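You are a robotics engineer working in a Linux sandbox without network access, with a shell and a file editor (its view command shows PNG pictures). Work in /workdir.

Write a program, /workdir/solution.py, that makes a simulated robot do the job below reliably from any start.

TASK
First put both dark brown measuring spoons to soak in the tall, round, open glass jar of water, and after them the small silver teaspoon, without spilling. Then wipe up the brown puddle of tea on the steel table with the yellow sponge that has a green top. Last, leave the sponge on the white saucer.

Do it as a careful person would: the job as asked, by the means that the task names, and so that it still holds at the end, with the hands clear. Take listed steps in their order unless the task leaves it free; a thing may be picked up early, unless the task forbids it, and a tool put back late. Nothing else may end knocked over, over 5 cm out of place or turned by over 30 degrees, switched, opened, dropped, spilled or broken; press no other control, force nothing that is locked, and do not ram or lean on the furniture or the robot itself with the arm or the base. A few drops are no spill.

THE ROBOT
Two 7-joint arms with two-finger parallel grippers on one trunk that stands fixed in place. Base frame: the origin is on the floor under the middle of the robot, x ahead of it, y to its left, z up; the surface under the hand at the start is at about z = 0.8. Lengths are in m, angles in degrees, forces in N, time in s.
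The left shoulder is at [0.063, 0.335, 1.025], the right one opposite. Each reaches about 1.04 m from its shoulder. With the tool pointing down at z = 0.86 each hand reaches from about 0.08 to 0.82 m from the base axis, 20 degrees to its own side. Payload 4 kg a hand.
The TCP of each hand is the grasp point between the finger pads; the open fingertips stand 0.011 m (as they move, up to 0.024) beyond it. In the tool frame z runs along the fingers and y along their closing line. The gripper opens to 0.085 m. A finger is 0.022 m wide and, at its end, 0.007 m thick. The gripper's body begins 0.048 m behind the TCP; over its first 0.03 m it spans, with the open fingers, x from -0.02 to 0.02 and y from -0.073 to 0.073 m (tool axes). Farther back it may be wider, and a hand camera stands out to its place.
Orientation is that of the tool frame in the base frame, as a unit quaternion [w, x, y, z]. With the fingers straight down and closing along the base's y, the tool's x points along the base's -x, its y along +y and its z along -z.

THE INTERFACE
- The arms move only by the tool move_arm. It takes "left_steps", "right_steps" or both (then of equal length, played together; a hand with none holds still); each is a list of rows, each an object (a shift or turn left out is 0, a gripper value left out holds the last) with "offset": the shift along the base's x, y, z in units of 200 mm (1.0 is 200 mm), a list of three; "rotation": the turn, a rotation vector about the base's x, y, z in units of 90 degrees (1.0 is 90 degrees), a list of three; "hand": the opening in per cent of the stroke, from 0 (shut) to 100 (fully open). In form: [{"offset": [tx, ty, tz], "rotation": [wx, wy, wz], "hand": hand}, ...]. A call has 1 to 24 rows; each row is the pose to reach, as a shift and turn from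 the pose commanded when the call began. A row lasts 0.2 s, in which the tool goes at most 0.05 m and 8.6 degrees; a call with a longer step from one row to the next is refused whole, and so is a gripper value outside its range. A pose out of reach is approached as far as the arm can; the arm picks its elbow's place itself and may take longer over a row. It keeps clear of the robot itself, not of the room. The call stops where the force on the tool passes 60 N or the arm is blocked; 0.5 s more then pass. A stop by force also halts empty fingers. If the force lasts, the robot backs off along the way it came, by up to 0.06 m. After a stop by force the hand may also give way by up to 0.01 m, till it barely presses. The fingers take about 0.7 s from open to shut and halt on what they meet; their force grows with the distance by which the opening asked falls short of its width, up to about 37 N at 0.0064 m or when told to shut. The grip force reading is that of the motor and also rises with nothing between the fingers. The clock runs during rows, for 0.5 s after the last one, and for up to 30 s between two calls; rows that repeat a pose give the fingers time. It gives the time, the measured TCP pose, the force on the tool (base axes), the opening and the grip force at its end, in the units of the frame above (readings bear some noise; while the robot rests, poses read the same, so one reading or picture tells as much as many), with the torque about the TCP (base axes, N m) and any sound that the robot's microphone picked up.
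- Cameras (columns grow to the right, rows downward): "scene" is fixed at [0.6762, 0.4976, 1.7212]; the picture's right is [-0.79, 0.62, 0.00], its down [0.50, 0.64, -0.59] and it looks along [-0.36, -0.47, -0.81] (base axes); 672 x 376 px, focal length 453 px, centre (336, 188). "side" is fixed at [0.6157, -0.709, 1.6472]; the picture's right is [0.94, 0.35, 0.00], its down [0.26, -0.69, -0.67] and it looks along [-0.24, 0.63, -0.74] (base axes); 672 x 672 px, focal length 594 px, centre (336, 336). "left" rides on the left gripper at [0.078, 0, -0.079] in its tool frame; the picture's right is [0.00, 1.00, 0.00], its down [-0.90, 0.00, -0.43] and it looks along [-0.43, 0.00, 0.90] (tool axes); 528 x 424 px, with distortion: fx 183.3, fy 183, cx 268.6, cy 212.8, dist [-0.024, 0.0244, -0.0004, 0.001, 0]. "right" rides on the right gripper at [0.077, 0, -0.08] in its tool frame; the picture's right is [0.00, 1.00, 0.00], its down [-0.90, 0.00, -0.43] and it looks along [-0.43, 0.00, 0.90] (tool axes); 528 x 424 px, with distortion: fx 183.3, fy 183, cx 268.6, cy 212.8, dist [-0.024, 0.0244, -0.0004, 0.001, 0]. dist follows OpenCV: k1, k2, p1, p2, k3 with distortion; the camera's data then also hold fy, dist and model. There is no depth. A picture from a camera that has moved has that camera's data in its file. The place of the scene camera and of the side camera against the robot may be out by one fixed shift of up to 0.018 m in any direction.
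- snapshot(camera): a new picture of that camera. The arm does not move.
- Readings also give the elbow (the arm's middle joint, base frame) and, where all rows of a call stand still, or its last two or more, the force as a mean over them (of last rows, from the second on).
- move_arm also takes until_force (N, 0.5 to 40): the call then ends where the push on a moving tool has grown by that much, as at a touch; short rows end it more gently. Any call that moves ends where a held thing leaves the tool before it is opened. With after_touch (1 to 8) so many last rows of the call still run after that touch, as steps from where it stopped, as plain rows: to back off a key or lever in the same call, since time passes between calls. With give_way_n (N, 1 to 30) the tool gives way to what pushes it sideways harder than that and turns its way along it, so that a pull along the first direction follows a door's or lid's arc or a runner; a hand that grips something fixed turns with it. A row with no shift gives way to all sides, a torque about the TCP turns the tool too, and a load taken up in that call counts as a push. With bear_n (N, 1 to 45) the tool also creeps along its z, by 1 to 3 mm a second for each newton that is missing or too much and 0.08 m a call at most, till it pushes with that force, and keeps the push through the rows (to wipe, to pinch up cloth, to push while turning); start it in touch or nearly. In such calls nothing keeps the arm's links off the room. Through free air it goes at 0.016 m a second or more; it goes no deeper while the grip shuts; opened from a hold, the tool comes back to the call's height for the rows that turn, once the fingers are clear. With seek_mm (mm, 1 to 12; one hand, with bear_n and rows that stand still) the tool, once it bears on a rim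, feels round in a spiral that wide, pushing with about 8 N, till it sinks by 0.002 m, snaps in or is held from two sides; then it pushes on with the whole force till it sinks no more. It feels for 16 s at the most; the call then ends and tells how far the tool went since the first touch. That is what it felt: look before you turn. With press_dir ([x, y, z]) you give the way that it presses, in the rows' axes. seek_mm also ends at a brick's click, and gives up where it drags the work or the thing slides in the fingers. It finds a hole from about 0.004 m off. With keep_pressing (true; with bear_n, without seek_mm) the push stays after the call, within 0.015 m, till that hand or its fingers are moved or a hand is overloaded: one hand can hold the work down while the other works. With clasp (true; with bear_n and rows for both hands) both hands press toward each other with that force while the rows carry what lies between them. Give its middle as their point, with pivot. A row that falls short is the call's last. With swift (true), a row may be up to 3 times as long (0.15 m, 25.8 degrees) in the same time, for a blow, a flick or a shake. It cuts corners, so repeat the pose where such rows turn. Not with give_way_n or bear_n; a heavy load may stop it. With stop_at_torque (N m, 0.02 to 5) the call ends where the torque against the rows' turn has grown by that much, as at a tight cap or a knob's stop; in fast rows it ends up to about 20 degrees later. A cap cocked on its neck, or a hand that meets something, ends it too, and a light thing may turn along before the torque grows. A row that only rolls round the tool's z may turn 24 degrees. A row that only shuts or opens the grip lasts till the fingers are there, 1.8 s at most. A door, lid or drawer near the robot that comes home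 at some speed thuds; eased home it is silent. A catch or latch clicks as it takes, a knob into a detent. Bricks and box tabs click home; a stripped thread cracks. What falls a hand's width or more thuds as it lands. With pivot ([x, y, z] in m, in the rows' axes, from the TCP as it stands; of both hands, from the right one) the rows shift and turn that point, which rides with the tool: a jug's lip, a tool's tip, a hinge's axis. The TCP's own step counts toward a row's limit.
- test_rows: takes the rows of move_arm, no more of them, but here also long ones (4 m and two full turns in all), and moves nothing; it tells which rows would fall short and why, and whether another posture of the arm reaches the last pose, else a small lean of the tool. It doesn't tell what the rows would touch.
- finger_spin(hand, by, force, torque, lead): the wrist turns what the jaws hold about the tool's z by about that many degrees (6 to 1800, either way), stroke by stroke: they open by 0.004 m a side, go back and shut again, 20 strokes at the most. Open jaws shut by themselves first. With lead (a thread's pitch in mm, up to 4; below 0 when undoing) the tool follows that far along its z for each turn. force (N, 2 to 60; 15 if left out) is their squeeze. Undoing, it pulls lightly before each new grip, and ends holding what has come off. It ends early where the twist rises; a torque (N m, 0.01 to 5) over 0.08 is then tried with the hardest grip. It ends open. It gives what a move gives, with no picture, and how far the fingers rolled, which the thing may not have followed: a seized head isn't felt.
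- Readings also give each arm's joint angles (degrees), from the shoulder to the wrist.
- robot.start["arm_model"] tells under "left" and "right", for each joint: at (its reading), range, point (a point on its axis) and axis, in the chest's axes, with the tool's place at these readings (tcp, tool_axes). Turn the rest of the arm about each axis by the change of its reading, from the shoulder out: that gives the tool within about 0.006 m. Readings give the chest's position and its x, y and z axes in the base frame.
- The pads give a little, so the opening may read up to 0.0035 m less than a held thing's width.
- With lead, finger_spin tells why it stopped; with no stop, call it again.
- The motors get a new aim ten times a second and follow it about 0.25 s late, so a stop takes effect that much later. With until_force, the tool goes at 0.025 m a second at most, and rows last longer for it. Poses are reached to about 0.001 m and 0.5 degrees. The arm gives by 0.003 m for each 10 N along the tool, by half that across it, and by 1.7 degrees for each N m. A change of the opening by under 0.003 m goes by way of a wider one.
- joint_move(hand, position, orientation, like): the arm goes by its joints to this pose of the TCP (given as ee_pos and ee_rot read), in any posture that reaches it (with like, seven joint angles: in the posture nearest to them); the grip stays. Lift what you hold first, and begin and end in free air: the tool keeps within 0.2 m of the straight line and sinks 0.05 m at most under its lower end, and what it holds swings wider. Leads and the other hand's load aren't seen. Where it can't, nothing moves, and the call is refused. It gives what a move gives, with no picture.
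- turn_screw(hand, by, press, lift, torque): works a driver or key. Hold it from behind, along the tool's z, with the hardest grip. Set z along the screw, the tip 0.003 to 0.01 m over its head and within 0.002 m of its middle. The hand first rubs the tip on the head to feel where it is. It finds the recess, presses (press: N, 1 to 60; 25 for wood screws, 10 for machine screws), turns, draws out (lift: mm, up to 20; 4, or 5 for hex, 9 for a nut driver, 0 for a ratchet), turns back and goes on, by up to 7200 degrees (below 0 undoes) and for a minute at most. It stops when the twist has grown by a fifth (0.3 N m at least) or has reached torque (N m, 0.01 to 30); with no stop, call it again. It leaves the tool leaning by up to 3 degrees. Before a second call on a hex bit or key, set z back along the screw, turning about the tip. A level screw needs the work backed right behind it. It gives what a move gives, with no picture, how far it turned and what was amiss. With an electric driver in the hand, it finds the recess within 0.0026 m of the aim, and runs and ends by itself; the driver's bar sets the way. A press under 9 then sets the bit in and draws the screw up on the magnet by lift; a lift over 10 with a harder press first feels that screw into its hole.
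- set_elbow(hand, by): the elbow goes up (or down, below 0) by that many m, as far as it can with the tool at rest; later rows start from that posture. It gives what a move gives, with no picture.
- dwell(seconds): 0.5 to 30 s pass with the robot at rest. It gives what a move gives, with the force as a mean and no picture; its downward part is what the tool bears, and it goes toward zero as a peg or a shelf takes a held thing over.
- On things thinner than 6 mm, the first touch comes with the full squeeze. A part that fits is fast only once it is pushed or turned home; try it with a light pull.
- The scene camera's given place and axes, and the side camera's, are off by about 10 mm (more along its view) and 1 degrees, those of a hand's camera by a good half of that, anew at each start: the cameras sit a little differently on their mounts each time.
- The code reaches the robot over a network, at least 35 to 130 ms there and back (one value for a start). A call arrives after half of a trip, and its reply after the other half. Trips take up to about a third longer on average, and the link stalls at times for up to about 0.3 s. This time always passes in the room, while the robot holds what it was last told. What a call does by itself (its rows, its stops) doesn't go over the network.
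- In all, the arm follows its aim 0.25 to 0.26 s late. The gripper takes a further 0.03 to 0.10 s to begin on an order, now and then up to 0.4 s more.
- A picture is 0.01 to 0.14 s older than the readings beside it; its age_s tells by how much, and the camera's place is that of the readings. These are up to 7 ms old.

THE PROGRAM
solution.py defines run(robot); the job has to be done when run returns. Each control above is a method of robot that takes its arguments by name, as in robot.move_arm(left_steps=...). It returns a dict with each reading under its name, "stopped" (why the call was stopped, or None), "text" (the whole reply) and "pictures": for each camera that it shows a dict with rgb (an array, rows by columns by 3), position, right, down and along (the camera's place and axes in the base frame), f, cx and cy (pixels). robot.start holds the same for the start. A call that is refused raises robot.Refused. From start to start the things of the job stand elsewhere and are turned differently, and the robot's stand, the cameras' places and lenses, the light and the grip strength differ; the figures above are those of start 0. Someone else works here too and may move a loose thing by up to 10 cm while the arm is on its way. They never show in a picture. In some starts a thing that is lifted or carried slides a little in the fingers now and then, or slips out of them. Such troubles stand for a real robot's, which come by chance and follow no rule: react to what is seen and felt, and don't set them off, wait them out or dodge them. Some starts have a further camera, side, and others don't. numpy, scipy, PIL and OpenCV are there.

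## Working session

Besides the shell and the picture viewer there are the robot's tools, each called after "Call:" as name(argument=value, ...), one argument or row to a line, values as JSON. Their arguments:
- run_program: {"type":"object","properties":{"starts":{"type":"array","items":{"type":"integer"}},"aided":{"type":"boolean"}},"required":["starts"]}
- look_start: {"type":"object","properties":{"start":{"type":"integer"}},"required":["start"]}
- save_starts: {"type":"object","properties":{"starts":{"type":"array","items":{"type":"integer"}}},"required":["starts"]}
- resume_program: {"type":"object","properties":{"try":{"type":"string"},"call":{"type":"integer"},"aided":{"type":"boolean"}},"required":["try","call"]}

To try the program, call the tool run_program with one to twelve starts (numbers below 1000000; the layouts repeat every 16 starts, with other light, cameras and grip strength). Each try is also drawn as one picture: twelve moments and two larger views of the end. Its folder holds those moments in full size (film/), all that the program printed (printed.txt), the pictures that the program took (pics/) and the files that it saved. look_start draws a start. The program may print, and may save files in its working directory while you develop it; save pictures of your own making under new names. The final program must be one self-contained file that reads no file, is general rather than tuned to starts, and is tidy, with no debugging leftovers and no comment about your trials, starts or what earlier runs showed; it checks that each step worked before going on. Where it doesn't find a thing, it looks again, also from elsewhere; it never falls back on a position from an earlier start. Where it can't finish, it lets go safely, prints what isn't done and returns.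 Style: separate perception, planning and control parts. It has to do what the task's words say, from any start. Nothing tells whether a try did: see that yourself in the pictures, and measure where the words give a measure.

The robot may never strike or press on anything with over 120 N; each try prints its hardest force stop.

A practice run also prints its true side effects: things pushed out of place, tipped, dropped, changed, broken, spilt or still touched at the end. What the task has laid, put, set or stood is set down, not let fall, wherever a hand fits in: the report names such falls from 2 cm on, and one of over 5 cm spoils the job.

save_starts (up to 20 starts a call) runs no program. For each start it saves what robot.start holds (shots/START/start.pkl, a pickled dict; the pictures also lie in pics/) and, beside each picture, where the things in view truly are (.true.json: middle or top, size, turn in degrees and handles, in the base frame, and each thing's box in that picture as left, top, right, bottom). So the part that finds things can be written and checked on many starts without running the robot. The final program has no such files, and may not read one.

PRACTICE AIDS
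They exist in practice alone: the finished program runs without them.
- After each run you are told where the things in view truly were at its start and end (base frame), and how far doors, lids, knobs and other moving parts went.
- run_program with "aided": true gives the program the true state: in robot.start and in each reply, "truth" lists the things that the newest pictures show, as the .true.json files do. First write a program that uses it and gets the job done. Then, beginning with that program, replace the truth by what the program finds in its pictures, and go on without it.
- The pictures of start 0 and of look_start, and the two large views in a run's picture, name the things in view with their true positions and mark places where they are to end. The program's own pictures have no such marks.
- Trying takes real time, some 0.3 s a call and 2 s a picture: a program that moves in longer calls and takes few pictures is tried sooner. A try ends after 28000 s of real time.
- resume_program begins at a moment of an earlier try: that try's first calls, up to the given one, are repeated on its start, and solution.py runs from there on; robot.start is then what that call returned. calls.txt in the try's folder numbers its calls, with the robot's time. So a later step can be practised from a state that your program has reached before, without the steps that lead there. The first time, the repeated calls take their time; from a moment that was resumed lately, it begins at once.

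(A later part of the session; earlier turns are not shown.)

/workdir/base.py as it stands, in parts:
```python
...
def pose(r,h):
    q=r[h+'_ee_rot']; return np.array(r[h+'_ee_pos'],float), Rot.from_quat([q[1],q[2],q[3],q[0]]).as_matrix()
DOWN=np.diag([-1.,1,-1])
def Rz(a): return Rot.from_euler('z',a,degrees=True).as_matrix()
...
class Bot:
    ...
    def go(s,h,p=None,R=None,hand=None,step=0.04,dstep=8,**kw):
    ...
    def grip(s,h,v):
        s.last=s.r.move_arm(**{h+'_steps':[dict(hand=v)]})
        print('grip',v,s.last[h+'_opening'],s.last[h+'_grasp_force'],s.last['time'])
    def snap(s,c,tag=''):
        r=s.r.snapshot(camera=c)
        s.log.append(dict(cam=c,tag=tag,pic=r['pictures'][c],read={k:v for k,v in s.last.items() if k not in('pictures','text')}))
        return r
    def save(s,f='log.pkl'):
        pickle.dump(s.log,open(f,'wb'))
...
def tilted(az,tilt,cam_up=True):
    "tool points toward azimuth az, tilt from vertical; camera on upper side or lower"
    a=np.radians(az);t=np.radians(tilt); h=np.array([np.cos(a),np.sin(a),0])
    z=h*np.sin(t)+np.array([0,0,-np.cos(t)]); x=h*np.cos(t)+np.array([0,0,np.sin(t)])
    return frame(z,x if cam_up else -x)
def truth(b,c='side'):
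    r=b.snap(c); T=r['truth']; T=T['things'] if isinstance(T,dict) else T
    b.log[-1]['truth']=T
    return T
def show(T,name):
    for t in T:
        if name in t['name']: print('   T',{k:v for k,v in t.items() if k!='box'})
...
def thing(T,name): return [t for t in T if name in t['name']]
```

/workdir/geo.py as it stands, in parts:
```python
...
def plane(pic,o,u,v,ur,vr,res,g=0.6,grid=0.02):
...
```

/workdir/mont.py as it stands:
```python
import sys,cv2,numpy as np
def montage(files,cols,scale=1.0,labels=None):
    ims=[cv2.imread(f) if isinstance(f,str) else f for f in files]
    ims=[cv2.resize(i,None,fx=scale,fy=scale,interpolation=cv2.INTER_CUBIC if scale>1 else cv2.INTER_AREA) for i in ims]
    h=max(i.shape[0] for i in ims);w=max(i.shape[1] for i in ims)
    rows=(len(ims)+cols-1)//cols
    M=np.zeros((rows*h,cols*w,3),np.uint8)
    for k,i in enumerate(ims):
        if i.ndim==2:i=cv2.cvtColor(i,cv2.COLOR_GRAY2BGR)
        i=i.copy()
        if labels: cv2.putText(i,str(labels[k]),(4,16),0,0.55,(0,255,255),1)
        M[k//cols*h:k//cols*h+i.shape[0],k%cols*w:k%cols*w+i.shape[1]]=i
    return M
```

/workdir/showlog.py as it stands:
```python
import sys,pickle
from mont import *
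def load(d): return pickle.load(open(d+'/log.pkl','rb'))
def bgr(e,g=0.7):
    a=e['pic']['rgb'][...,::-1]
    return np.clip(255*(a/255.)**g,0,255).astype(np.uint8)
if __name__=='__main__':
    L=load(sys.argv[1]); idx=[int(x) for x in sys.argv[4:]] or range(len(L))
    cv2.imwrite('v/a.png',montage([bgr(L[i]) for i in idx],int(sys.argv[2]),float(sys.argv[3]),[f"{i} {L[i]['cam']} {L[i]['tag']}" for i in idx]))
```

View /workdir/v/a.png

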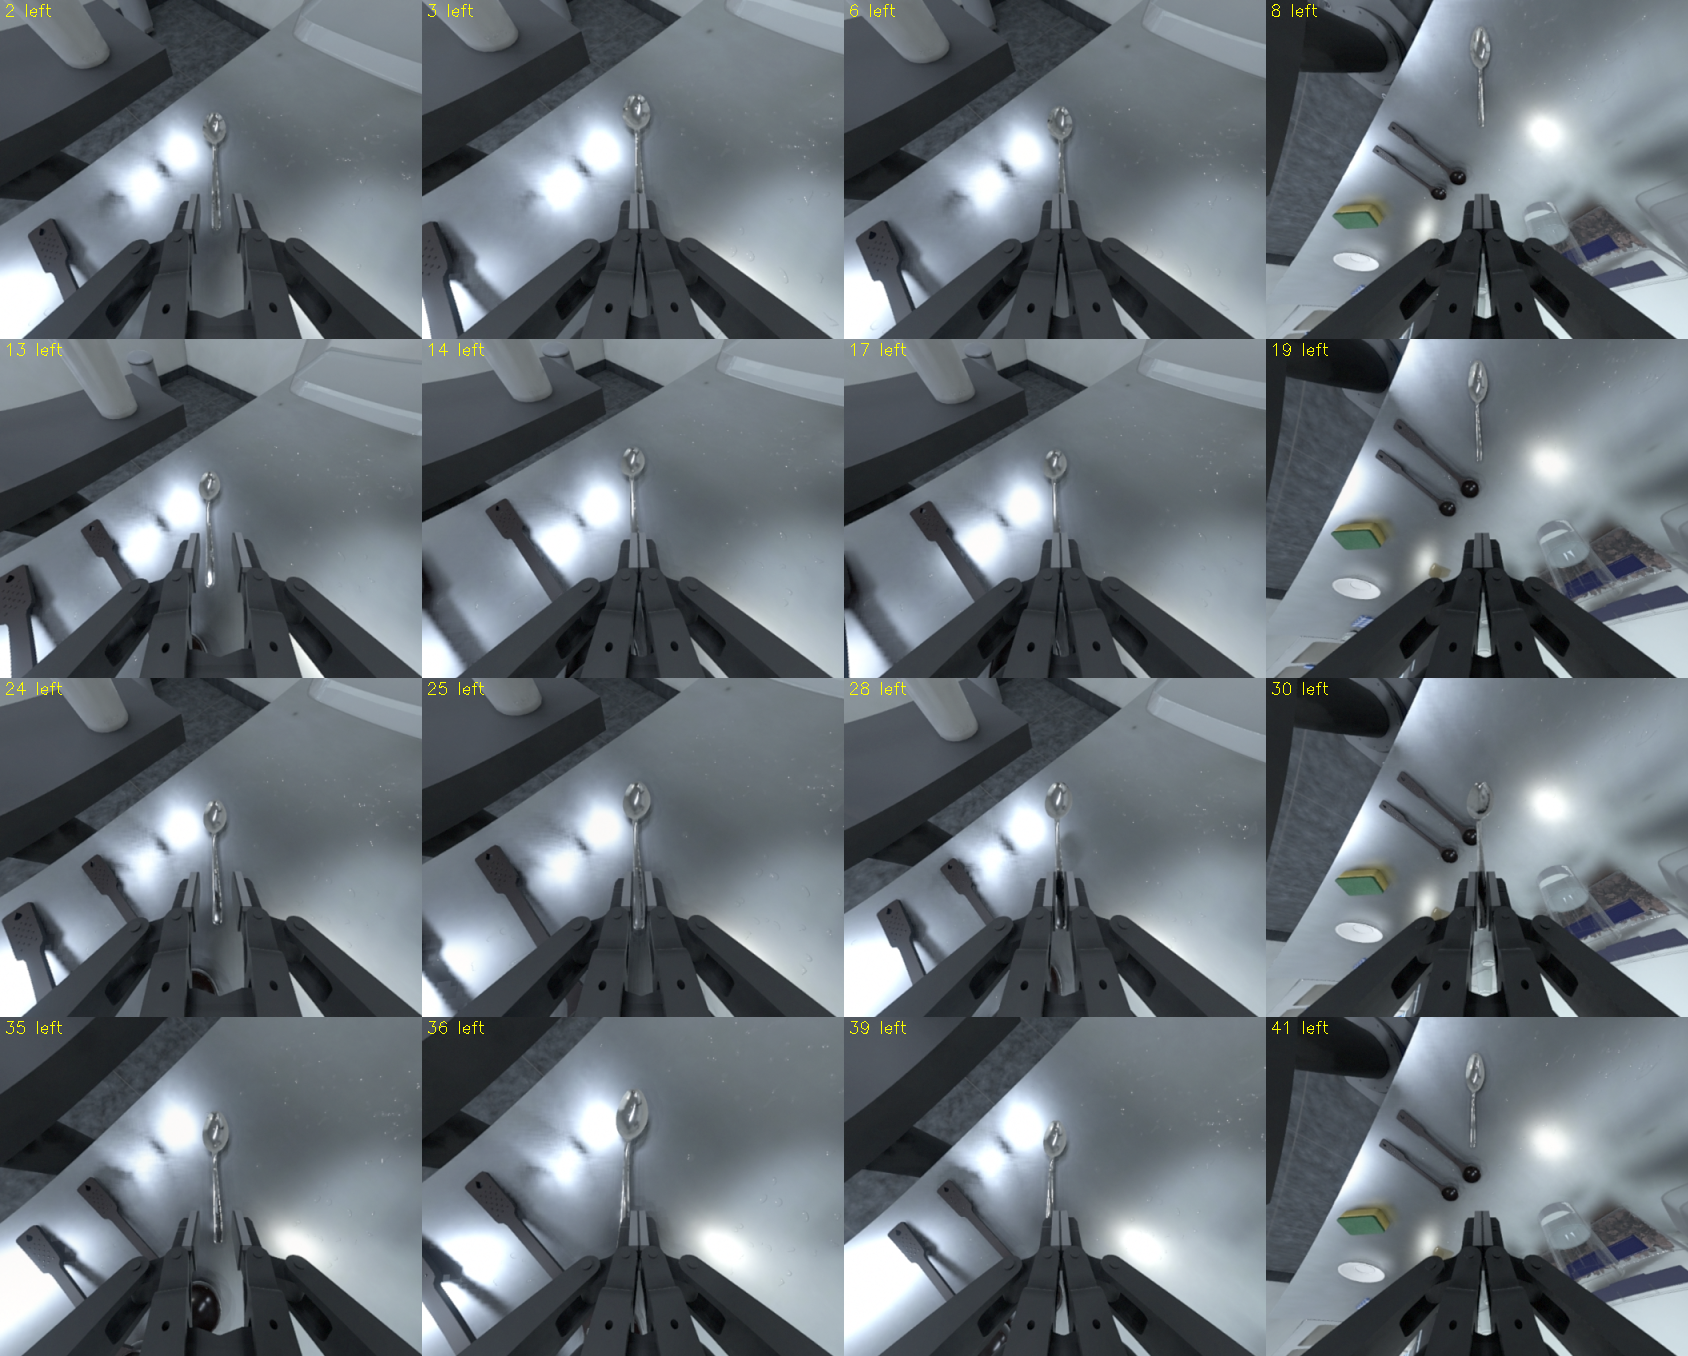

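```bash
cd /workdir; python3 -c "
from geo import *
from mont import *
ims=[]
for s in range(16):
    d=pickle.load(open(f'shots/{s}/start.pkl','rb'))
    c='side' if s not in (11,) else 'scene'
    im=plane(d['pictures'][c],np.array([0,0,0.8]),np.array([0,1.,0]),np.array([1.,0,0]),(-0.65,0.8),(0.2,1.0),0.0025,g=0.7,grid=0.1)
    ims.append(im)
cv2.imwrite('v/a.png',montage(ims,3,1,list(range(16))))
"
```

```text
(no output)
```

View /workdir/v/a.png

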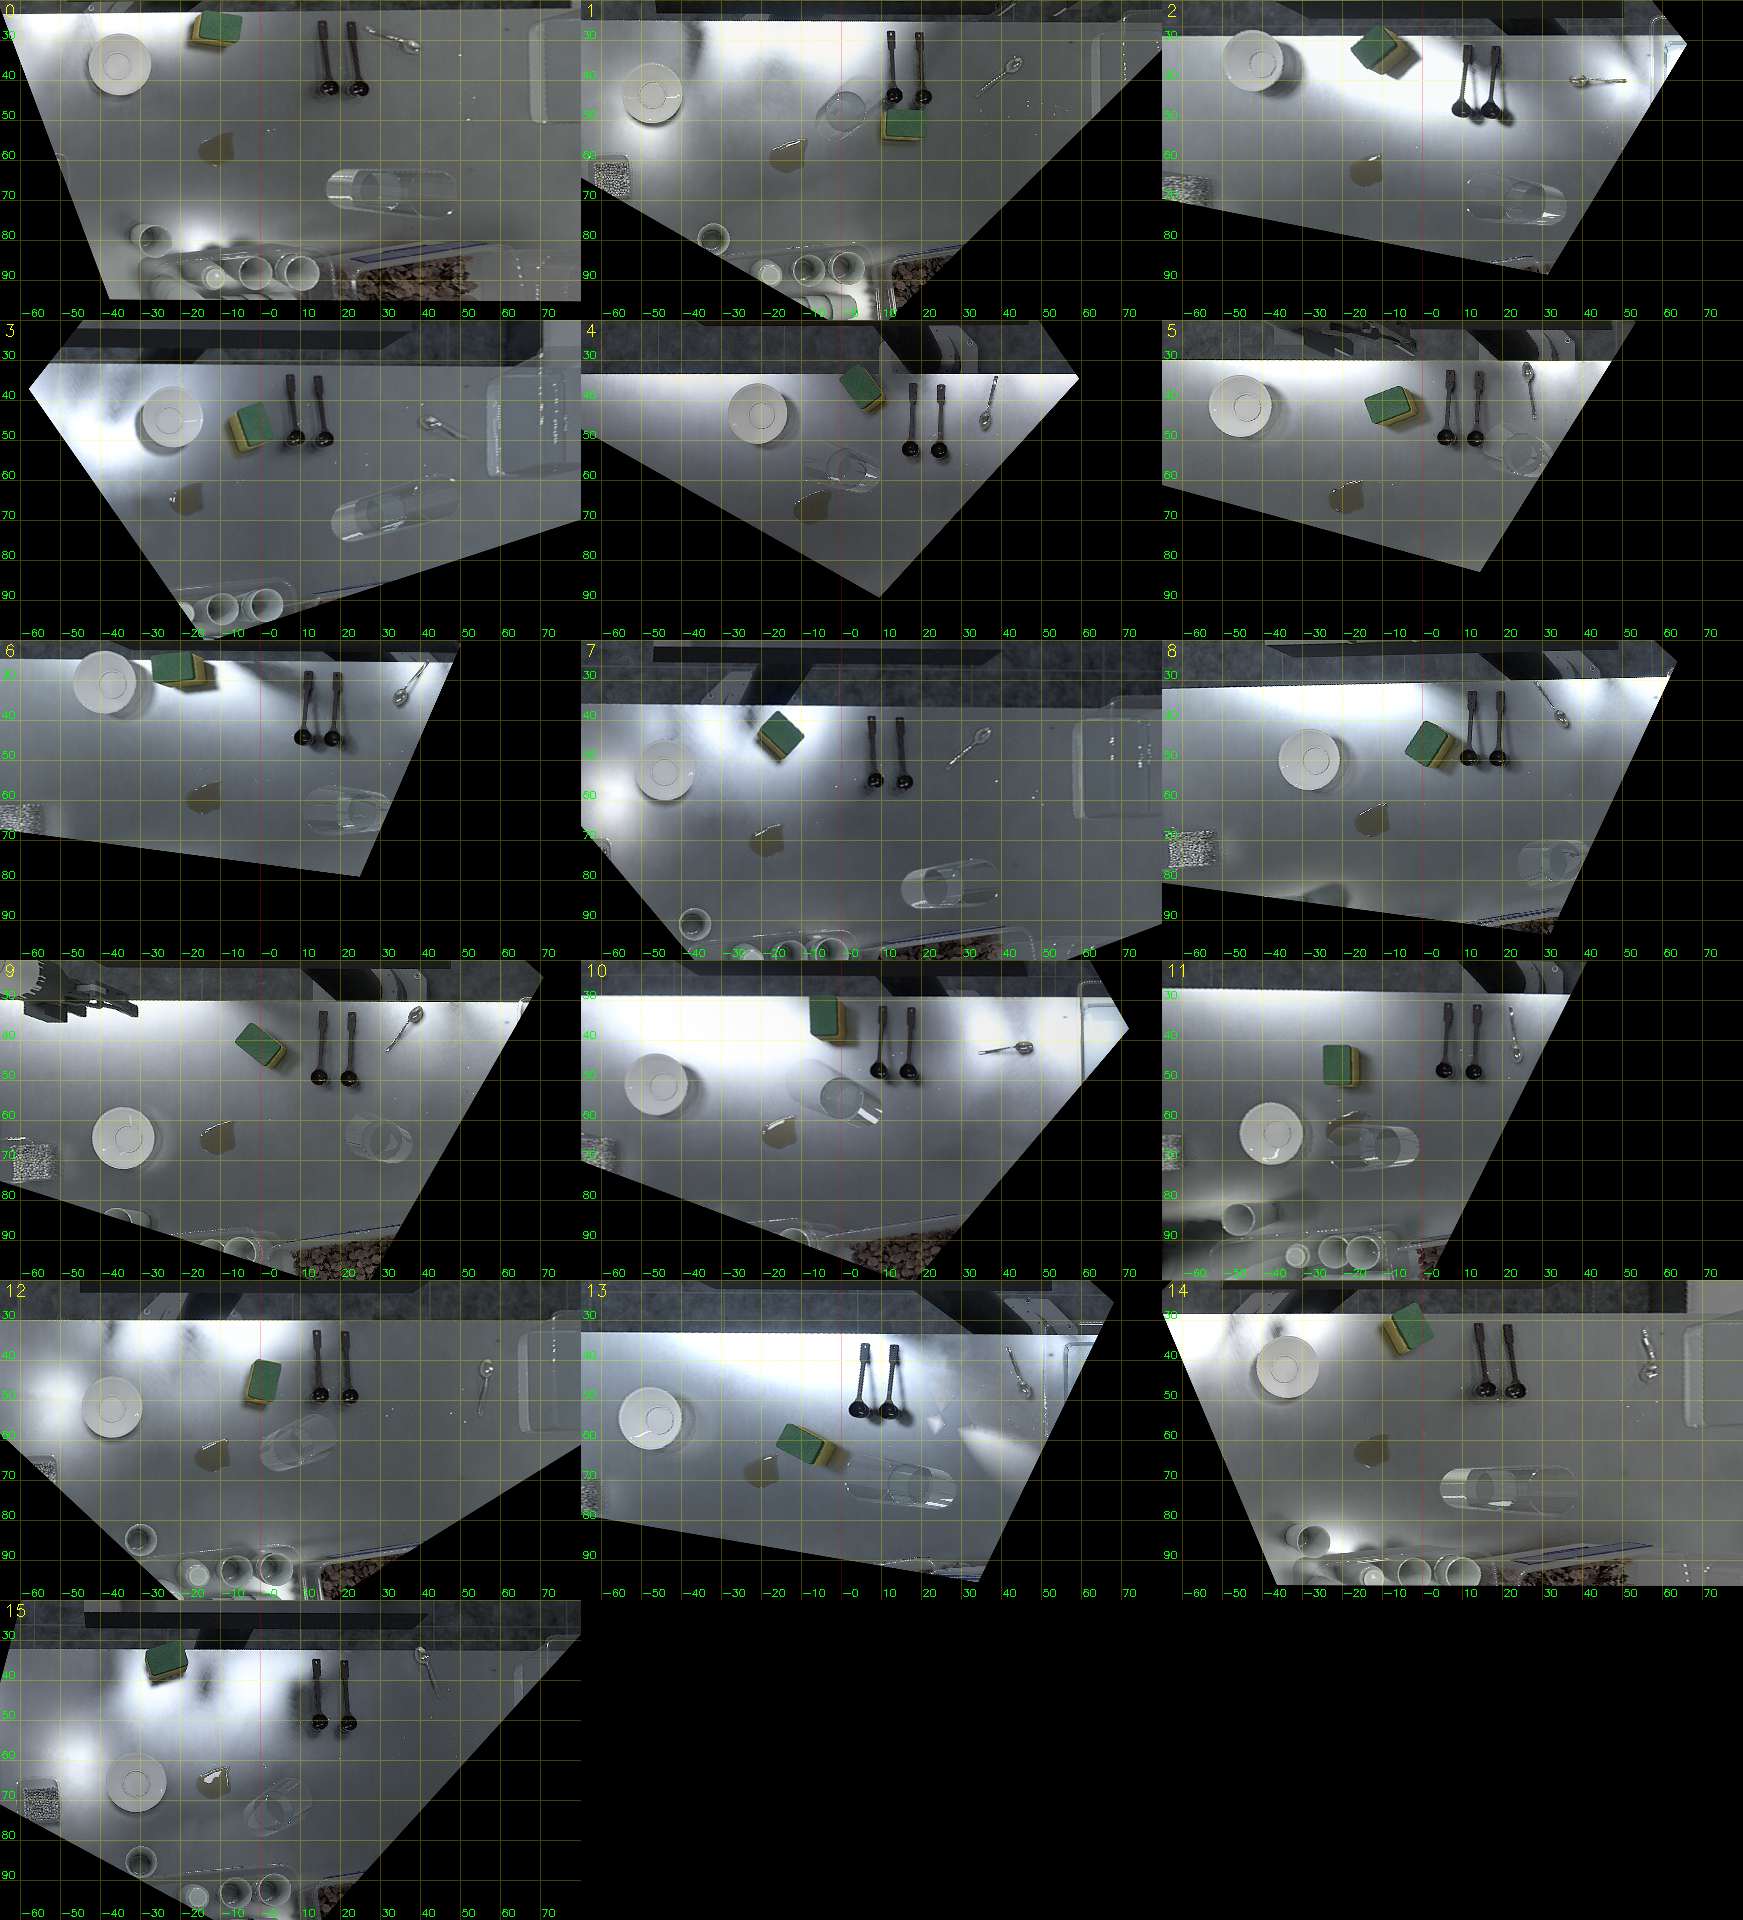

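```bash
cd /workdir; cat base.py > solution.py; cat >> solution.py <<'E'
def uv(a): a=np.radians(a); return np.array([np.cos(a),np.sin(a),0])
def pick(b,name,which,s0,half,hand):
    for k in range(2):
        t=sorted(thing(truth(b),name),key=lambda t:(t['tilt']>30,t['centre'][1]))[0]
        g=np.array([*t['centre'][:2],0.8])+uv(t['yaw'])*(s0-half)
        R=tilted(t['yaw'],0)
        if k==0:
            b.go('left',g+[0,0,0.25],Rz(100)@DOWN); 
            b.go('left',g+[0,0,0.15],R)
        b.go('left',g+[0,0,0.05],R,hand=hand)
        if k==0:b.last=b.r.dwell(seconds=2)
    b.go('left',g+[0,0,0.029],R)
    b.go('left',g+[0,0,0.015],R,step=0.001,until_force=2.5)
    p,_=pose(b.last,'left'); b.go('left',p+[0,0,0.0008],R)
    b.grip('left',0)
    b.go('left',p+[0,0,0.1],R)
    b.go('left',[0.42,0.25,1.15],Rz(100)@DOWN)
    b.go('left',[0.55,0.25,1.17],Rz(30)@DOWN)
def run(robot):
    b=Bot(robot)
    for k,dy in enumerate((-0.02,0.02)):
        pick(b,'measuring',0,0.02,0.1,42)
        J=np.array([*thing(truth(b),'jar')[0]['centre'][:2],0]); a=uv(0); w=uv(90)
        b.go('left',J-a*0.024+[0,0,1.17],tilted(0,88,False)); T=truth(b); show(T,'measuring')
        p,R=pose(b.last,'left')
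        t=max(thing(T,'measuring'),key=lambda t:t['centre'][2]); print('inhand',R.T@(t['centre']-p))
        b.go('left',J-a*0.015+w*dy*0.8+[0,0,1.06],tilted(0,88,False))
        Ri=tilted(0,80,False)
        b.go('left',J+a*0.008+w*dy*0.8+[0,0,0.99],Ri); show(truth(b),'measuring')
        b.go('left',J+a*0.008+w*dy*0.8+[0,0,0.962],Ri,step=0.002,until_force=2.5); show(truth(b),'measuring')
        b.grip('left',45); show(truth(b),'measuring')
        b.last=b.r.dwell(seconds=2);show(truth(b),'measuring')
        p,_=pose(b.last,'left')
        b.go('left',p+[-0.02,0,0.02],Ri);b.go('left',p+[-0.03,0,0.15],Ri); show(truth(b),'measuring')
        b.go('left',J+[0.06,0,1.07],Rz(20)@DOWN); b.snap('left')
        b.go('left',[0.5,0.25,1.15],Rz(30)@DOWN)
    pick(b,'teaspoon',0,0.035,0.07,30)
    b.go('left',J-a*0.04+[0,0,1.13],tilted(0,88,False)); show(truth(b),'teaspoon')
    b.go('left',J-a*0.04+[0,0,1.0],tilted(0,88,False)); show(truth(b),'teaspoon')
    b.grip('left',30); b.last=b.r.dwell(seconds=2); show(truth(b),'spoon')
    b.go('left',J-a*0.04+[0,0,1.13],None)
    b.go('left',J+[0.06,0,1.07],Rz(20)@DOWN); b.snap('left')
    b.go('left',[0.35,0.4,1.15],Rz(30)@DOWN)
    for k in range(2):
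        t=thing(truth(b),'sponge')[0]; c=np.array(t['corners'])[:,:2]; e=[c[1]-c[0],c[2]-c[1]]; e=max(e,key=np.linalg.norm)
        yaw=(np.degrees(np.arctan2(e[1],e[0]))-20)%180-160
        R=Rz(yaw)@DOWN; g=np.array([*t['centre'][:2],0.8])
        b.go('right',g+[0,0,0.08],R)
        if k==0:b.last=b.r.dwell(seconds=2); b.snap('right')
    b.go('right',g+[0,0,0.028],R); b.grip('right',55); b.snap('right'); b.snap('side')
    b.go('right',g+[0,0,0.1],R); show(truth(b),'sponge')
    P=np.array([0.645,-0.175,0.8]); R=Rz(-90)@DOWN
    b.go('right',P+[-0.08,0,0.1],R); b.snap('right')
    b.go('right',P+[-0.08,0,0.04],R)
    b.go('right',P+[-0.08,0,0.02],R,step=0.002,until_force=4); b.snap('side')
    p,_=pose(b.last,'right')
    b.go('right',p+[0.08,0,0],R,step=0.01,bear_n=6); b.snap('side'); b.snap('right')
    p,_=pose(b.last,'right')
    b.go('right',p+[0.08,0,0],R,step=0.01,bear_n=6); show(truth(b),'sponge'); b.snap('right')
    p,_=pose(b.last,'right')
    b.go('right',p+[0,0,0.1],R); b.snap('side')
    b.go('right',P+[0,-0.1,0.15],R); b.snap('right')
    t=thing(truth(b),'saucer')[0]; g=np.array([*t['centre'][:2],0.8])
    b.go('right',g+[0,0,0.1],R);b.snap('right');b.go('right',g+[0,0,0.05],R)
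    b.go('right',g+[0,0,0.02],R,step=0.002,until_force=2.5)
    b.grip('right',100); b.go('right',g+[0,0,0.15],R); b.snap('right'); show(truth(b),'s')
    b.save()
E
```

```text
(no output)
```

Call:
run_program(
  starts=[3],
  aided=true,
)

```text
start 3: the program ran to its end; ended at 160 s after 125 calls; force stops 0; side effects: teaspoon was dropped, not set down; picture: runs/005_start3/film.png
truly, at the start (base frame, m): measuring spoon middle [0.422, 0.149, 0.803], turned 0.0 degrees; glass storage jar middle [0.695, 0.229, 0.882], turned 52.0 degrees; measuring spoon middle [0.419, 0.078, 0.803], turned 0.0 degrees; teaspoon middle [0.461, 0.465, 0.807], turned -108.0 degrees; sponge middle [0.466, -0.032, 0.816]; saucer middle [0.444, -0.228, 0.81], turned 109.0 degrees
truly, at the end (base frame, m): measuring spoon middle [0.712, 0.242, 0.892], turned 165.0 degrees; glass storage jar middle [0.7, 0.228, 0.882], turned 51.0 degrees; measuring spoon middle [0.709, 0.226, 0.886], turned -160.0 degrees; teaspoon middle [0.463, 0.151, 0.807], turned -122.0 degrees; sponge middle [0.444, -0.229, 0.827]; saucer middle [0.444, -0.228, 0.81], turned 109.0 degrees; soaking tub middle [0.457, 0.655, 0.847], turned -89.0 degrees; tea cup middle [0.847, -0.366, 0.835], turned -70.0 degrees
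truly, parts that move: front handle of the herb box turns from 0 (shut) to 95 (open) degrees: 0 at the start, 0 to 0 on the way, 0 at the end; front handle of the second large storage box turns from 0 (shut) to 95 (open) degrees: 0 at the start, 0 to 0 on the way, 0 at the end; front handle of the first large storage box turns from 0 (shut) to 95 (open) degrees: 0 at the start, 0 to 0 on the way, 0 at the end
 err [0.0006 0.0004 0.0106] 0.2 [29.7, 43.4, 21.5, 86.7, -18.1, 53.5, 87.2] [-0.3, -0.4, 2.1] 0.0486 144.7
right err [-0.0015  0.001  -0.0031] 0.47 [24.2, 52.2, 20.0, 67.5, -18.1, 63.3, 86.8] [-1.3, 0.8, 5.5] 0.0489 146.9
right err [ 0.0005 -0.0003 -0.0001] 0.16 [18.9, 64.2, 19.4, 40.1, -17.6, 77.7, 83.7] [-3.5, 0.1, 6.1] 0.0489 149.2
   T {'name': 'sponge', 'centre': [0.723, -0.175, 0.816], 'corners': [[0.754, -0.219, 0.829], [0.754, -0.131, 0.828], [0.693, -0.13, 0.804], [0.693, -0.219, 0.804]], 'top_z': 0.832}
right err [ 0.0005 -0.0017 -0.003 ] 0.11 [17.0, 61.1, 18.7, 28.5, -16.4, 91.6, 81.8] [0.6, 0.7, 0.3] 0.0489 151.0
right err [-0.0003  0.0019 -0.    ] 0.3 [15.0, 42.7, 20.5, 62.8, -14.3, 76.7, 93.8] [0.8, -0.3, -0.2] 0.0489 152.4
right err [-0.0001  0.0002 -0.0001] 0.38 [29.9, 22.5, 20.1, 109.2, -9.6, 49.7, 85.0] [0.1, -0.5, 1.3] 0.0489 154.3
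right err [ 0.0001 -0.0018 -0.0011] 0.18 [28.6, 28.0, 19.2, 112.9, -13.2, 41.3, 88.6] [0.3, 0.2, 0.8] 0.0489 155.3
STOP stopped in row 8 (right hand): the force on the tool changed by as much as was asked; the commanded pose now lies on the row's line, as far along as the tool got
right err [ 0.0009 -0.0002  0.0184] 0.27 [28.3, 29.2, 18.5, 113.2, -13.7, 39.7, 88.8] [0.2, -0.3, 1.6] 0.0486 157.5
grip 100 0.0853 0.1 158.7
right err [-0.0003  0.      0.0017] 0.3 [30.4, 18.0, 20.4, 104.4, -7.3, 58.7, 82.7] [0.7, -0.1, 0.1] 0.0853 159.8
   T {'name': 'measuring spoon', 'centre': [0.712, 0.242, 0.892], 'size': [0.19, 0.039, 0.022], 'yaw': 165.0, 'tilt': 72, 'foot_top_z': [0.797, 0.987]}
   T {'name': 'glass storage jar', 'centre': [0.7, 0.228, 0.882], 'size': [0.1, 0.1, 0.164], 'yaw': 51.0, 'tilt': 0, 'foot_top_z': [0.8, 0.964]}
   T {'name': 'measuring spoon', 'centre': [0.709, 0.226, 0.886], 'size': [0.19, 0.039, 0.022], 'yaw': -160.0, 'tilt': 62, 'foot_top_z': [0.796, 0.976]}
   T {'name': 'teaspoon', 'centre': [0.463, 0.151, 0.807], 'size': [0.14, 0.029, 0.014], 'yaw': -122.0, 'tilt': 13, 'foot_top_z': [0.797, 0.818], 'handles': [[0.473, 0.167, 0.807]]}
   T {'name': 'sponge', 'centre': [0.444, -0.229, 0.827], 'corners': [[0.474, -0.275, 0.815], [0.475, -0.185, 0.814], [0.415, -0.184, 0.814], [0.414, -0.274, 0.815]], 'top_z': 0.843}
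   T {'name': 'saucer', 'centre': [0.444, -0.228, 0.81], 'size': [0.15, 0.148, 0.02], 'yaw': 109.0, 'tilt': 0, 'foot_top_z': [0.8, 0.82]}
   T {'name': 'soaking tub', 'centre': [0.457, 0.655, 0.847], 'size': [0.183, 0.272, 0.094], 'yaw': -89.0, 'tilt': 0, 'foot_top_z': [0.8, 0.894]}
```

```bash
cd /workdir; cut -c1-180 runs/005_start3/printed.txt | grep -v "0.803\]" | sed "s/'size': \[[^]]*\], //" | head -135; python3 showlog.py runs/005_start3 4 0.8 $(python3 -c "
from showlog import *
L=load('runs/005_start3'); print(*[i for i,e in enumerate(L) if e['cam']!='side'])")
```

```text
left err [ 0.0003 -0.0001  0.    ] 0.41 [29.3, 10.8, -15.3, 94.1, 3.0, 75.7, 35.1] [0.0, -0.9, -0.4] 0.0853 3.3
left err [-0.0002  0.0006 -0.0002] 0.28 [39.0, 15.6, -3.8, 107.4, 1.6, 57.1, -43.6] [0.1, 0.4, 0.6] 0.0853 6.0
left err [ 0.0001 -0.0007 -0.0004] 0.11 [39.3, 25.5, -3.6, 115.9, 2.5, 38.6, -44.6] [0.3, 1.4, -0.1] 0.0356 7.2
left err [0.0002 0.0001 0.0003] 0.2 [39.1, 25.4, -3.7, 116.1, 2.5, 38.5, -44.4] [0.7, 0.2, -1.4] 0.0356 10.6
left err [-0.0002  0.      0.0005] 0.16 [39.3, 27.9, -3.4, 117.4, 2.8, 34.7, -44.7] [-0.2, 0.2, 1.2] 0.0356 11.4
STOP stopped in row 8 (left hand): the force on the tool changed by as much as was asked; the commanded pose now lies on the row's line, as far along as the tool got
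left err [0.0003 0.0007 0.0079] 0.16 [39.3, 28.7, -3.3, 117.7, 2.8, 33.6, -44.6] [0.1, 0.2, 0.2] 0.0356 13.5
left err [0.     0.     0.0001] 0.62 [39.8, 28.9, -3.1, 117.0, 3.1, 34.7, -45.0] [0.3, -0.8, 0.3] 0.0356 14.3
grip 0 0.0207 19.5 15.4
left err [-0.0005 -0.0003  0.0007] 0.16 [38.6, 17.8, -4.1, 110.1, 1.5, 52.2, -43.5] [0.5, 0.6, 0.6] 0.0207 16.6
left err [-0.0004  0.0007 -0.0012] 0.23 [8.7, 7.6, -4.0, 79.5, 0.3, 93.0, 67.4] [0.1, -0.2, 0.0] 0.0207 19.5
left err [ 0.0006 -0.0005  0.0001] 0.38 [2.8, 28.4, -13.8, 46.8, 6.5, 105.7, 136.7] [-1.1, 1.4, -0.6] 0.0207 21.9
left err [ 0.     -0.0001 -0.0008] 0.26 [5.6, 18.2, -15.9, 124.3, 154.0, 54.6, 20.5] [0.4, -0.4, 0.5] 0.0207 26.3
   T {'name': 'measuring spoon', 'centre': [0.689, 0.23, 1.088], 'yaw': 178.0, 'tilt': 82, 'foot_top_z': [0.993, 1.184]}
inhand [0.08054623 0.00072943 0.02074663]
left err [-0.0001  0.0002  0.001 ] 0.26 [9.3, 35.9, -15.3, 127.7, 157.3, 75.3, 15.1] [0.0, 0.0, -0.7] 0.0207 27.7
left err [0.0008 0.0009 0.0005] 0.57 [8.0, 41.9, -14.8, 123.5, 158.3, 69.2, 14.9] [-0.1, -0.4, -0.4] 0.0207 28.6
   T {'name': 'measuring spoon', 'centre': [0.711, 0.214, 0.907], 'yaw': -180.0, 'tilt': 74, 'foot_top_z': [0.813, 1.002]}
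STOP stopped in row 10 (left hand): the force on the tool changed by as much as was asked; the commanded pose now lies on the row's line, as far along as the tool got
left err [ 0.0002 -0.0009  0.0143] 0.14 [8.5, 43.6, -14.6, 123.4, 158.2, 70.2, 14.7] [0.2, 1.0, -0.5] 0.0207 31.2
   T {'name': 'measuring spoon', 'centre': [0.709, 0.212, 0.894], 'yaw': 180.0, 'tilt': 73, 'foot_top_z': [0.8, 0.988]}
grip 45 0.0387 0.1 32.3
   T {'name': 'measuring spoon', 'centre': [0.716, 0.215, 0.89], 'yaw': -176.0, 'tilt': 66, 'foot_top_z': [0.797, 0.982]}
   T {'name': 'measuring spoon', 'centre': [0.713, 0.215, 0.888], 'yaw': -176.0, 'tilt': 65, 'foot_top_z': [0.796, 0.98]}
left err [-0.0007 -0.0006  0.0002] 0.25 [8.9, 39.9, -15.4, 127.0, 156.8, 70.7, 14.6] [-1.0, -0.1, -1.2] 0.0385 35.9
left err [ 0.0004  0.0007 -0.0002] 0.18 [7.8, 19.3, -15.9, 122.2, 147.2, 47.1, 25.1] [-0.2, -0.4, 0.1] 0.0385 38.0
   T {'name': 'measuring spoon', 'centre': [0.713, 0.215, 0.888], 'yaw': -176.0, 'tilt': 65, 'foot_top_z': [0.796, 0.98]}
left err [-0.0097 -0.0025  0.007 ] 10.06 [9.5, 60.4, -25.0, 2.4, 28.0, 108.0, 152.7] [-0.4, 0.1, 0.3] 0.0385 42.8
left err [ 0.0001 -0.001  -0.0009] 0.26 [-7.5, 20.9, -29.1, 64.3, 10.1, 96.8, 131.4] [-0.4, -0.9, 0.5] 0.0385 46.0
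left err [-0.0002  0.0011  0.0006] 0.37 [8.4, 5.4, -26.2, 100.8, 2.4, 74.2, 44.6] [0.1, 0.8, 0.5] 0.0385 48.7
left err [-0.0006  0.0005  0.0004] 0.58 [17.4, 11.0, -17.2, 114.1, 3.5, 55.0, -36.1] [0.7, 0.2, 0.1] 0.0385 52.0
left err [ 0.0006 -0.0007 -0.001 ] 0.4 [21.4, 22.8, -14.3, 122.6, 9.4, 35.9, -42.5] [0.1, -0.1, -0.4] 0.0356 53.1
left err [-0.0004  0.0001 -0.0006] 0.28 [21.4, 22.5, -14.3, 122.9, 9.5, 35.7, -42.6] [-0.2, 0.6, -0.3] 0.0356 56.5
left err [-0.0006  0.      0.0009] 0.38 [22.3, 25.1, -13.3, 124.3, 10.8, 31.7, -43.4] [0.0, 0.3, -0.9] 0.0356 57.3
STOP stopped in row 8 (left hand): the force on the tool changed by as much as was asked; the commanded pose now lies on the row's line, as far along as the tool got
left err [0.0006 0.0005 0.0082] 0.36 [22.7, 26.0, -12.8, 124.8, 11.3, 30.2, -43.7] [-0.1, 1.2, 0.7] 0.0356 59.6
left err [ 0.0003 -0.0002  0.0003] 0.32 [22.8, 25.9, -12.7, 124.7, 11.1, 30.3, -44.0] [0.6, -0.1, -0.2] 0.0356 60.4
grip 0 0.0203 19.3 61.4
left err [-0.001  -0.0005 -0.0013] 0.32 [18.4, 14.0, -16.5, 116.8, 4.7, 49.8, -37.6] [-0.8, 0.1, -0.6] 0.0203 62.6
left err [0.0005 0.0008 0.0003] 0.21 [-3.0, 8.3, -18.4, 78.8, 2.6, 93.2, 64.9] [0.0, -0.1, -0.1] 0.0203 65.5
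left err [ 0.0003 -0.0006  0.    ] 0.27 [-3.0, 29.7, -28.2, 47.0, 14.3, 105.9, 132.2] [-0.2, -0.2, -0.3] 0.0203 68.0
left err [0.0001 0.     0.0005] 0.37 [-2.7, 19.4, -26.4, 123.2, 152.5, 55.1, 24.8] [-0.3, -0.1, 0.1] 0.0203 72.3
   T {'name': 'measuring spoon', 'centre': [0.692, 0.227, 1.09], 'yaw': 179.0, 'tilt': 82, 'foot_top_z': [0.995, 1.185]}
   T {'name': 'measuring spoon', 'centre': [0.713, 0.215, 0.888], 'yaw': -176.0, 'tilt': 65, 'foot_top_z': [0.796, 0.98]}
inhand [0.07972813 0.000196   0.02107242]
left err [-0.0006  0.0003 -0.0003] 0.26 [-1.8, 37.3, -23.2, 128.9, 162.6, 76.8, 18.2] [-0.2, -0.4, 0.2] 0.0203 73.6
left err [ 0.0015  0.0004 -0.001 ] 0.49 [-1.4, 43.3, -21.9, 124.1, 161.9, 70.5, 19.2] [-0.1, 1.2, 0.6] 0.0203 74.7
   T {'name': 'measuring spoon', 'centre': [0.715, 0.244, 0.907], 'yaw': 178.0, 'tilt': 75, 'foot_top_z': [0.812, 1.001]}
   T {'name': 'measuring spoon', 'centre': [0.713, 0.213, 0.888], 'yaw': -174.0, 'tilt': 65, 'foot_top_z': [0.796, 0.98]}
STOP stopped in row 10 (left hand): the force on the tool changed by as much as was asked; the commanded pose now lies on the row's line, as far along as the tool got
left err [-0.0001 -0.0001  0.0146] 0.28 [-1.3, 44.7, -21.7, 124.4, 162.3, 71.4, 18.7] [-0.2, 0.3, -0.2] 0.0203 77.3
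   T {'name': 'measuring spoon', 'centre': [0.713, 0.244, 0.894], 'yaw': 178.0, 'tilt': 74, 'foot_top_z': [0.8, 0.989]}
   T {'name': 'measuring spoon', 'centre': [0.707, 0.225, 0.886], 'yaw': -163.0, 'tilt': 62, 'foot_top_z': [0.796, 0.976]}
grip 45 0.0384 0.0 78.3
   T {'name': 'measuring spoon', 'centre': [0.713, 0.24, 0.894], 'yaw': 165.0, 'tilt': 73, 'foot_top_z': [0.798, 0.989]}
   T {'name': 'measuring spoon', 'centre': [0.709, 0.226, 0.886], 'yaw': -161.0, 'tilt': 62, 'foot_top_z': [0.796, 0.976]}
   T {'name': 'measuring spoon', 'centre': [0.712, 0.242, 0.892], 'yaw': 165.0, 'tilt': 71, 'foot_top_z': [0.797, 0.987]}
   T {'name': 'measuring spoon', 'centre': [0.709, 0.226, 0.886], 'yaw': -161.0, 'tilt': 62, 'foot_top_z': [0.796, 0.976]}
left err [0.0003 0.0008 0.0004] 0.23 [-1.6, 40.9, -22.6, 127.9, 161.6, 71.5, 18.1] [-0.5, -0.7, -0.5] 0.0386 82.0
left err [-0.0017 -0.0002  0.0007] 0.23 [-3.9, 19.3, -24.4, 123.4, 152.2, 46.9, 24.5] [0.0, 0.3, 0.3] 0.0386 83.3
   T {'name': 'measuring spoon', 'centre': [0.712, 0.242, 0.892], 'yaw': 165.0, 'tilt': 72, 'foot_top_z': [0.797, 0.987]}
   T {'name': 'measuring spoon', 'centre': [0.709, 0.226, 0.886], 'yaw': -160.0, 'tilt': 62, 'foot_top_z': [0.796, 0.976]}
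left err [-0.0098  0.0015  0.0052] 10.59 [9.0, 60.0, -26.2, 3.9, 28.9, 106.7, 152.8] [-0.6, 0.2, 0.0] 0.0386 87.6
left err [-0.0014  0.0003  0.0011] 0.17 [-5.2, 20.3, -24.9, 64.2, 8.6, 97.1, 132.5] [-1.4, -0.3, 0.6] 0.0386 90.1
left err [0.0008 0.0009 0.0001] 0.41 [-26.4, 19.6, -5.5, 81.9, 1.6, 78.9, 101.1] [-0.2, -0.1, -0.4] 0.0386 92.5
left err [ 0.0004 -0.001  -0.0009] 0.37 [-29.8, 24.3, -11.0, 94.8, 5.4, 61.3, 125.0] [0.1, -0.9, 0.7] 0.0386 93.9
left err [-0.      0.0003 -0.0007] 0.29 [-29.5, 32.8, -10.2, 102.6, 7.5, 45.6, 123.4] [0.0, -0.8, 0.0] 0.0257 95.0
left err [-0.0003 -0.0006  0.0002] 0.41 [-29.5, 32.6, -10.3, 102.8, 7.6, 45.4, 123.7] [-0.2, -0.8, -0.5] 0.0257 98.4
left err [-0.0003  0.0009 -0.0003] 0.21 [-29.3, 34.7, -9.8, 104.0, 8.2, 41.9, 122.9] [-1.1, 0.2, -0.1] 0.0257 99.2
STOP stopped in row 8 (left hand): the force on the tool changed by as much as was asked; the commanded pose now lies on the row's line, as far along as the tool got
left err [ 0.0004 -0.0003  0.0089] 0.21 [-29.1, 35.2, -9.7, 104.2, 8.4, 41.2, 122.5] [-0.4, -0.6, 0.3] 0.0257 101.3
left err [-0.0001  0.      0.0001] 0.24 [-29.1, 35.1, -9.8, 104.2, 8.4, 41.2, 122.5] [-0.3, 0.3, -0.1] 0.0257 102.0
grip 0 0.0085 20.3 103.2
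left err [ 0.      0.0005 -0.0005] 0.21 [-31.0, 26.3, -12.3, 97.2, 6.3, 57.0, 124.6] [1.5, 0.7, -1.7] 0.0085 104.3
left err [-0.0003 -0.0009 -0.0001] 0.55 [-3.4, 8.6, -18.8, 78.6, 2.3, 93.5, 64.7] [0.7, -0.9, -0.8] 0.0085 106.9
STOP stopped in row 7 (left hand): the held thing left the tool; the commanded pose is now the measured one
left err [-0.0563  0.0002 -0.0091] 31.08 [-4.5, 19.6, -23.8, 63.1, 7.8, 98.7, 102.1] [0.1, -0.3, 0.4] 0.0001 108.7
left err [-0.0018 -0.0011  0.0008] 0.36 [-1.4, 24.1, -27.0, 129.0, 154.2, 65.4, 22.4] [-0.2, 0.4, -0.7] 0.0001 112.7
   T {'name': 'teaspoon', 'centre': [0.463, 0.151, 0.807], 'yaw': -122.0, 'tilt': 13, 'foot_top_z': [0.797, 0.818], 'handles': [[0.473, 0.167, 0.807]]
left err [ 0.0012  0.0005 -0.0003] 0.52 [3.4, 47.9, -22.1, 132.5, 161.4, 91.9, 15.7] [0.5, -0.3, 0.8] 0.0001 114.2
   T {'name': 'teaspoon', 'centre': [0.463, 0.151, 0.807], 'yaw': -122.0, 'tilt': 13, 'foot_top_z': [0.797, 0.818], 'handles': [[0.473, 0.167, 0.807]]
grip 30 0.0261 0.1 115.2
   T {'name': 'measuring spoon', 'centre': [0.712, 0.242, 0.892], 'yaw': 165.0, 'tilt': 72, 'foot_top_z': [0.797, 0.987]}
   T {'name': 'measuring spoon', 'centre': [0.709, 0.226, 0.886], 'yaw': -160.0, 'tilt': 62, 'foot_top_z': [0.796, 0.976]}
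   T {'name': 'teaspoon', 'centre': [0.463, 0.151, 0.807], 'yaw': -122.0, 'tilt': 13, 'foot_top_z': [0.797, 0.818], 'handles': [[0.473, 0.167, 0.807]]
left err [-0.0003  0.0012  0.0003] 0.0 [-1.3, 24.6, -27.0, 128.9, 153.9, 66.3, 22.1] [0.0, -0.5, 0.1] 0.0261 120.0
left err [-0.0109 -0.0003  0.0058] 10.16 [9.2, 60.9, -37.4, 2.4, 39.8, 107.7, 152.3] [-0.3, -1.4, 0.8] 0.0261 124.0
left err [-0.0003  0.0002  0.001 ] 0.5 [-59.2, -1.6, -43.5, 88.3, -0.7, 92.8, 165.5] [-0.5, 0.6, 0.4] 0.0261 128.3
right err [-0.0003 -0.0002 -0.0007] 0.29 [32.8, 35.8, -5.6, 88.8, 4.2, 55.6, 159.5] [-0.1, -0.2, -0.1] 0.0851 130.5
right err [0.0011 0.0003 0.0001] 0.54 [32.5, 36.0, -5.6, 88.2, 3.7, 56.2, 159.5] [1.0, 0.5, -0.1] 0.0851 134.0
right err [-0.0008 -0.0003  0.0003] 0.17 [33.2, 39.9, -4.7, 92.4, 4.1, 47.7, 159.5] [0.4, -0.5, -0.5] 0.0851 134.9
grip 55 0.05 7.3 136.8
right err [-0.0006 -0.0004 -0.002 ] 0.55 [32.1, 34.7, -6.4, 87.1, 4.1, 58.9, 159.4] [-0.8, 0.6, -0.2] 0.0486 137.9
   T {'name': 'sponge', 'centre': [0.466, -0.032, 0.882], 'corners': [[0.518, -0.047, 0.868], [0.498, 0.011, 0.869], [0.414, -0.017, 0.869], [0.435, -0.076, 0.869]], 'top_z': 0.898
right err [ 0.0006 -0.0006 -0.0002] 0.49 [30.7, 37.9, 23.3, 82.7, -15.5, 62.5, 85.7] [0.3, -0.6, 0.2] 0.0486 141.3
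right err [0.0002 0.0002 0.0008] 0.14 [29.4, 42.4, 21.1, 86.2, -17.1, 54.8, 86.6] [0.3, 0.1, 1.0] 0.0486 142.4
STOP stopped in row 9 (right hand): the force on the tool changed by as much as was asked; the commanded pose now lies on the row's line, as far along as the tool got
right err [0.0006 0.0004 0.0106] 0.2 [29.7, 43.4, 21.5, 86.7, -18.1, 53.5, 87.2] [-0.3, -0.4, 2.1] 0.0486 144.7
right err [-0.0015  0.001  -0.0031] 0.47 [24.2, 52.2, 20.0, 67.5, -18.1, 63.3, 86.8] [-1.3, 0.8, 5.5] 0.0489 146.9
right err [ 0.0005 -0.0003 -0.0001] 0.16 [18.9, 64.2, 19.4, 40.1, -17.6, 77.7, 83.7] [-3.5, 0.1, 6.1] 0.0489 149.2
   T {'name': 'sponge', 'centre': [0.723, -0.175, 0.816], 'corners': [[0.754, -0.219, 0.829], [0.754, -0.131, 0.828], [0.693, -0.13, 0.804], [0.693, -0.219, 0.804]], 'top_z': 0.832
right err [ 0.0005 -0.0017 -0.003 ] 0.11 [17.0, 61.1, 18.7, 28.5, -16.4, 91.6, 81.8] [0.6, 0.7, 0.3] 0.0489 151.0
right err [-0.0003  0.0019 -0.    ] 0.3 [15.0, 42.7, 20.5, 62.8, -14.3, 76.7, 93.8] [0.8, -0.3, -0.2] 0.0489 152.4
right err [-0.0001  0.0002 -0.0001] 0.38 [29.9, 22.5, 20.1, 109.2, -9.6, 49.7, 85.0] [0.1, -0.5, 1.3] 0.0489 154.3
right err [ 0.0001 -0.0018 -0.0011] 0.18 [28.6, 28.0, 19.2, 112.9, -13.2, 41.3, 88.6] [0.3, 0.2, 0.8] 0.0489 155.3
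STOP stopped in row 8 (right hand): the force on the tool changed by as much as was asked; the commanded pose now lies on the row's line, as far along as the tool got
right err [ 0.0009 -0.0002  0.0184] 0.27 [28.3, 29.2, 18.5, 113.2, -13.7, 39.7, 88.8] [0.2, -0.3, 1.6] 0.0486 157.5
grip 100 0.0853 0.1 158.7
right err [-0.0003  0.      0.0017] 0.3 [30.4, 18.0, 20.4, 104.4, -7.3, 58.7, 82.7] [0.7, -0.1, 0.1] 0.0853 159.8
   T {'name': 'measuring spoon', 'centre': [0.712, 0.242, 0.892], 'yaw': 165.0, 'tilt': 72, 'foot_top_z': [0.797, 0.987]}
   T {'name': 'glass storage jar', 'centre': [0.7, 0.228, 0.882], 'yaw': 51.0, 'tilt': 0, 'foot_top_z': [0.8, 0.964]}
   T {'name': 'measuring spoon', 'centre': [0.709, 0.226, 0.886], 'yaw': -160.0, 'tilt': 62, 'foot_top_z': [0.796, 0.976]}
   T {'name': 'teaspoon', 'centre': [0.463, 0.151, 0.807], 'yaw': -122.0, 'tilt': 13, 'foot_top_z': [0.797, 0.818], 'handles': [[0.473, 0.167, 0.807]]
   T {'name': 'sponge', 'centre': [0.444, -0.229, 0.827], 'corners': [[0.474, -0.275, 0.815], [0.475, -0.185, 0.814], [0.415, -0.184, 0.814], [0.414, -0.274, 0.815]], 'top_z': 0.84
   T {'name': 'saucer', 'centre': [0.444, -0.228, 0.81], 'yaw': 109.0, 'tilt': 0, 'foot_top_z': [0.8, 0.82]}
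   T {'name': 'soaking tub', 'centre': [0.457, 0.655, 0.847], 'yaw': -89.0, 'tilt': 0, 'foot_top_z': [0.8, 0.894]}
```

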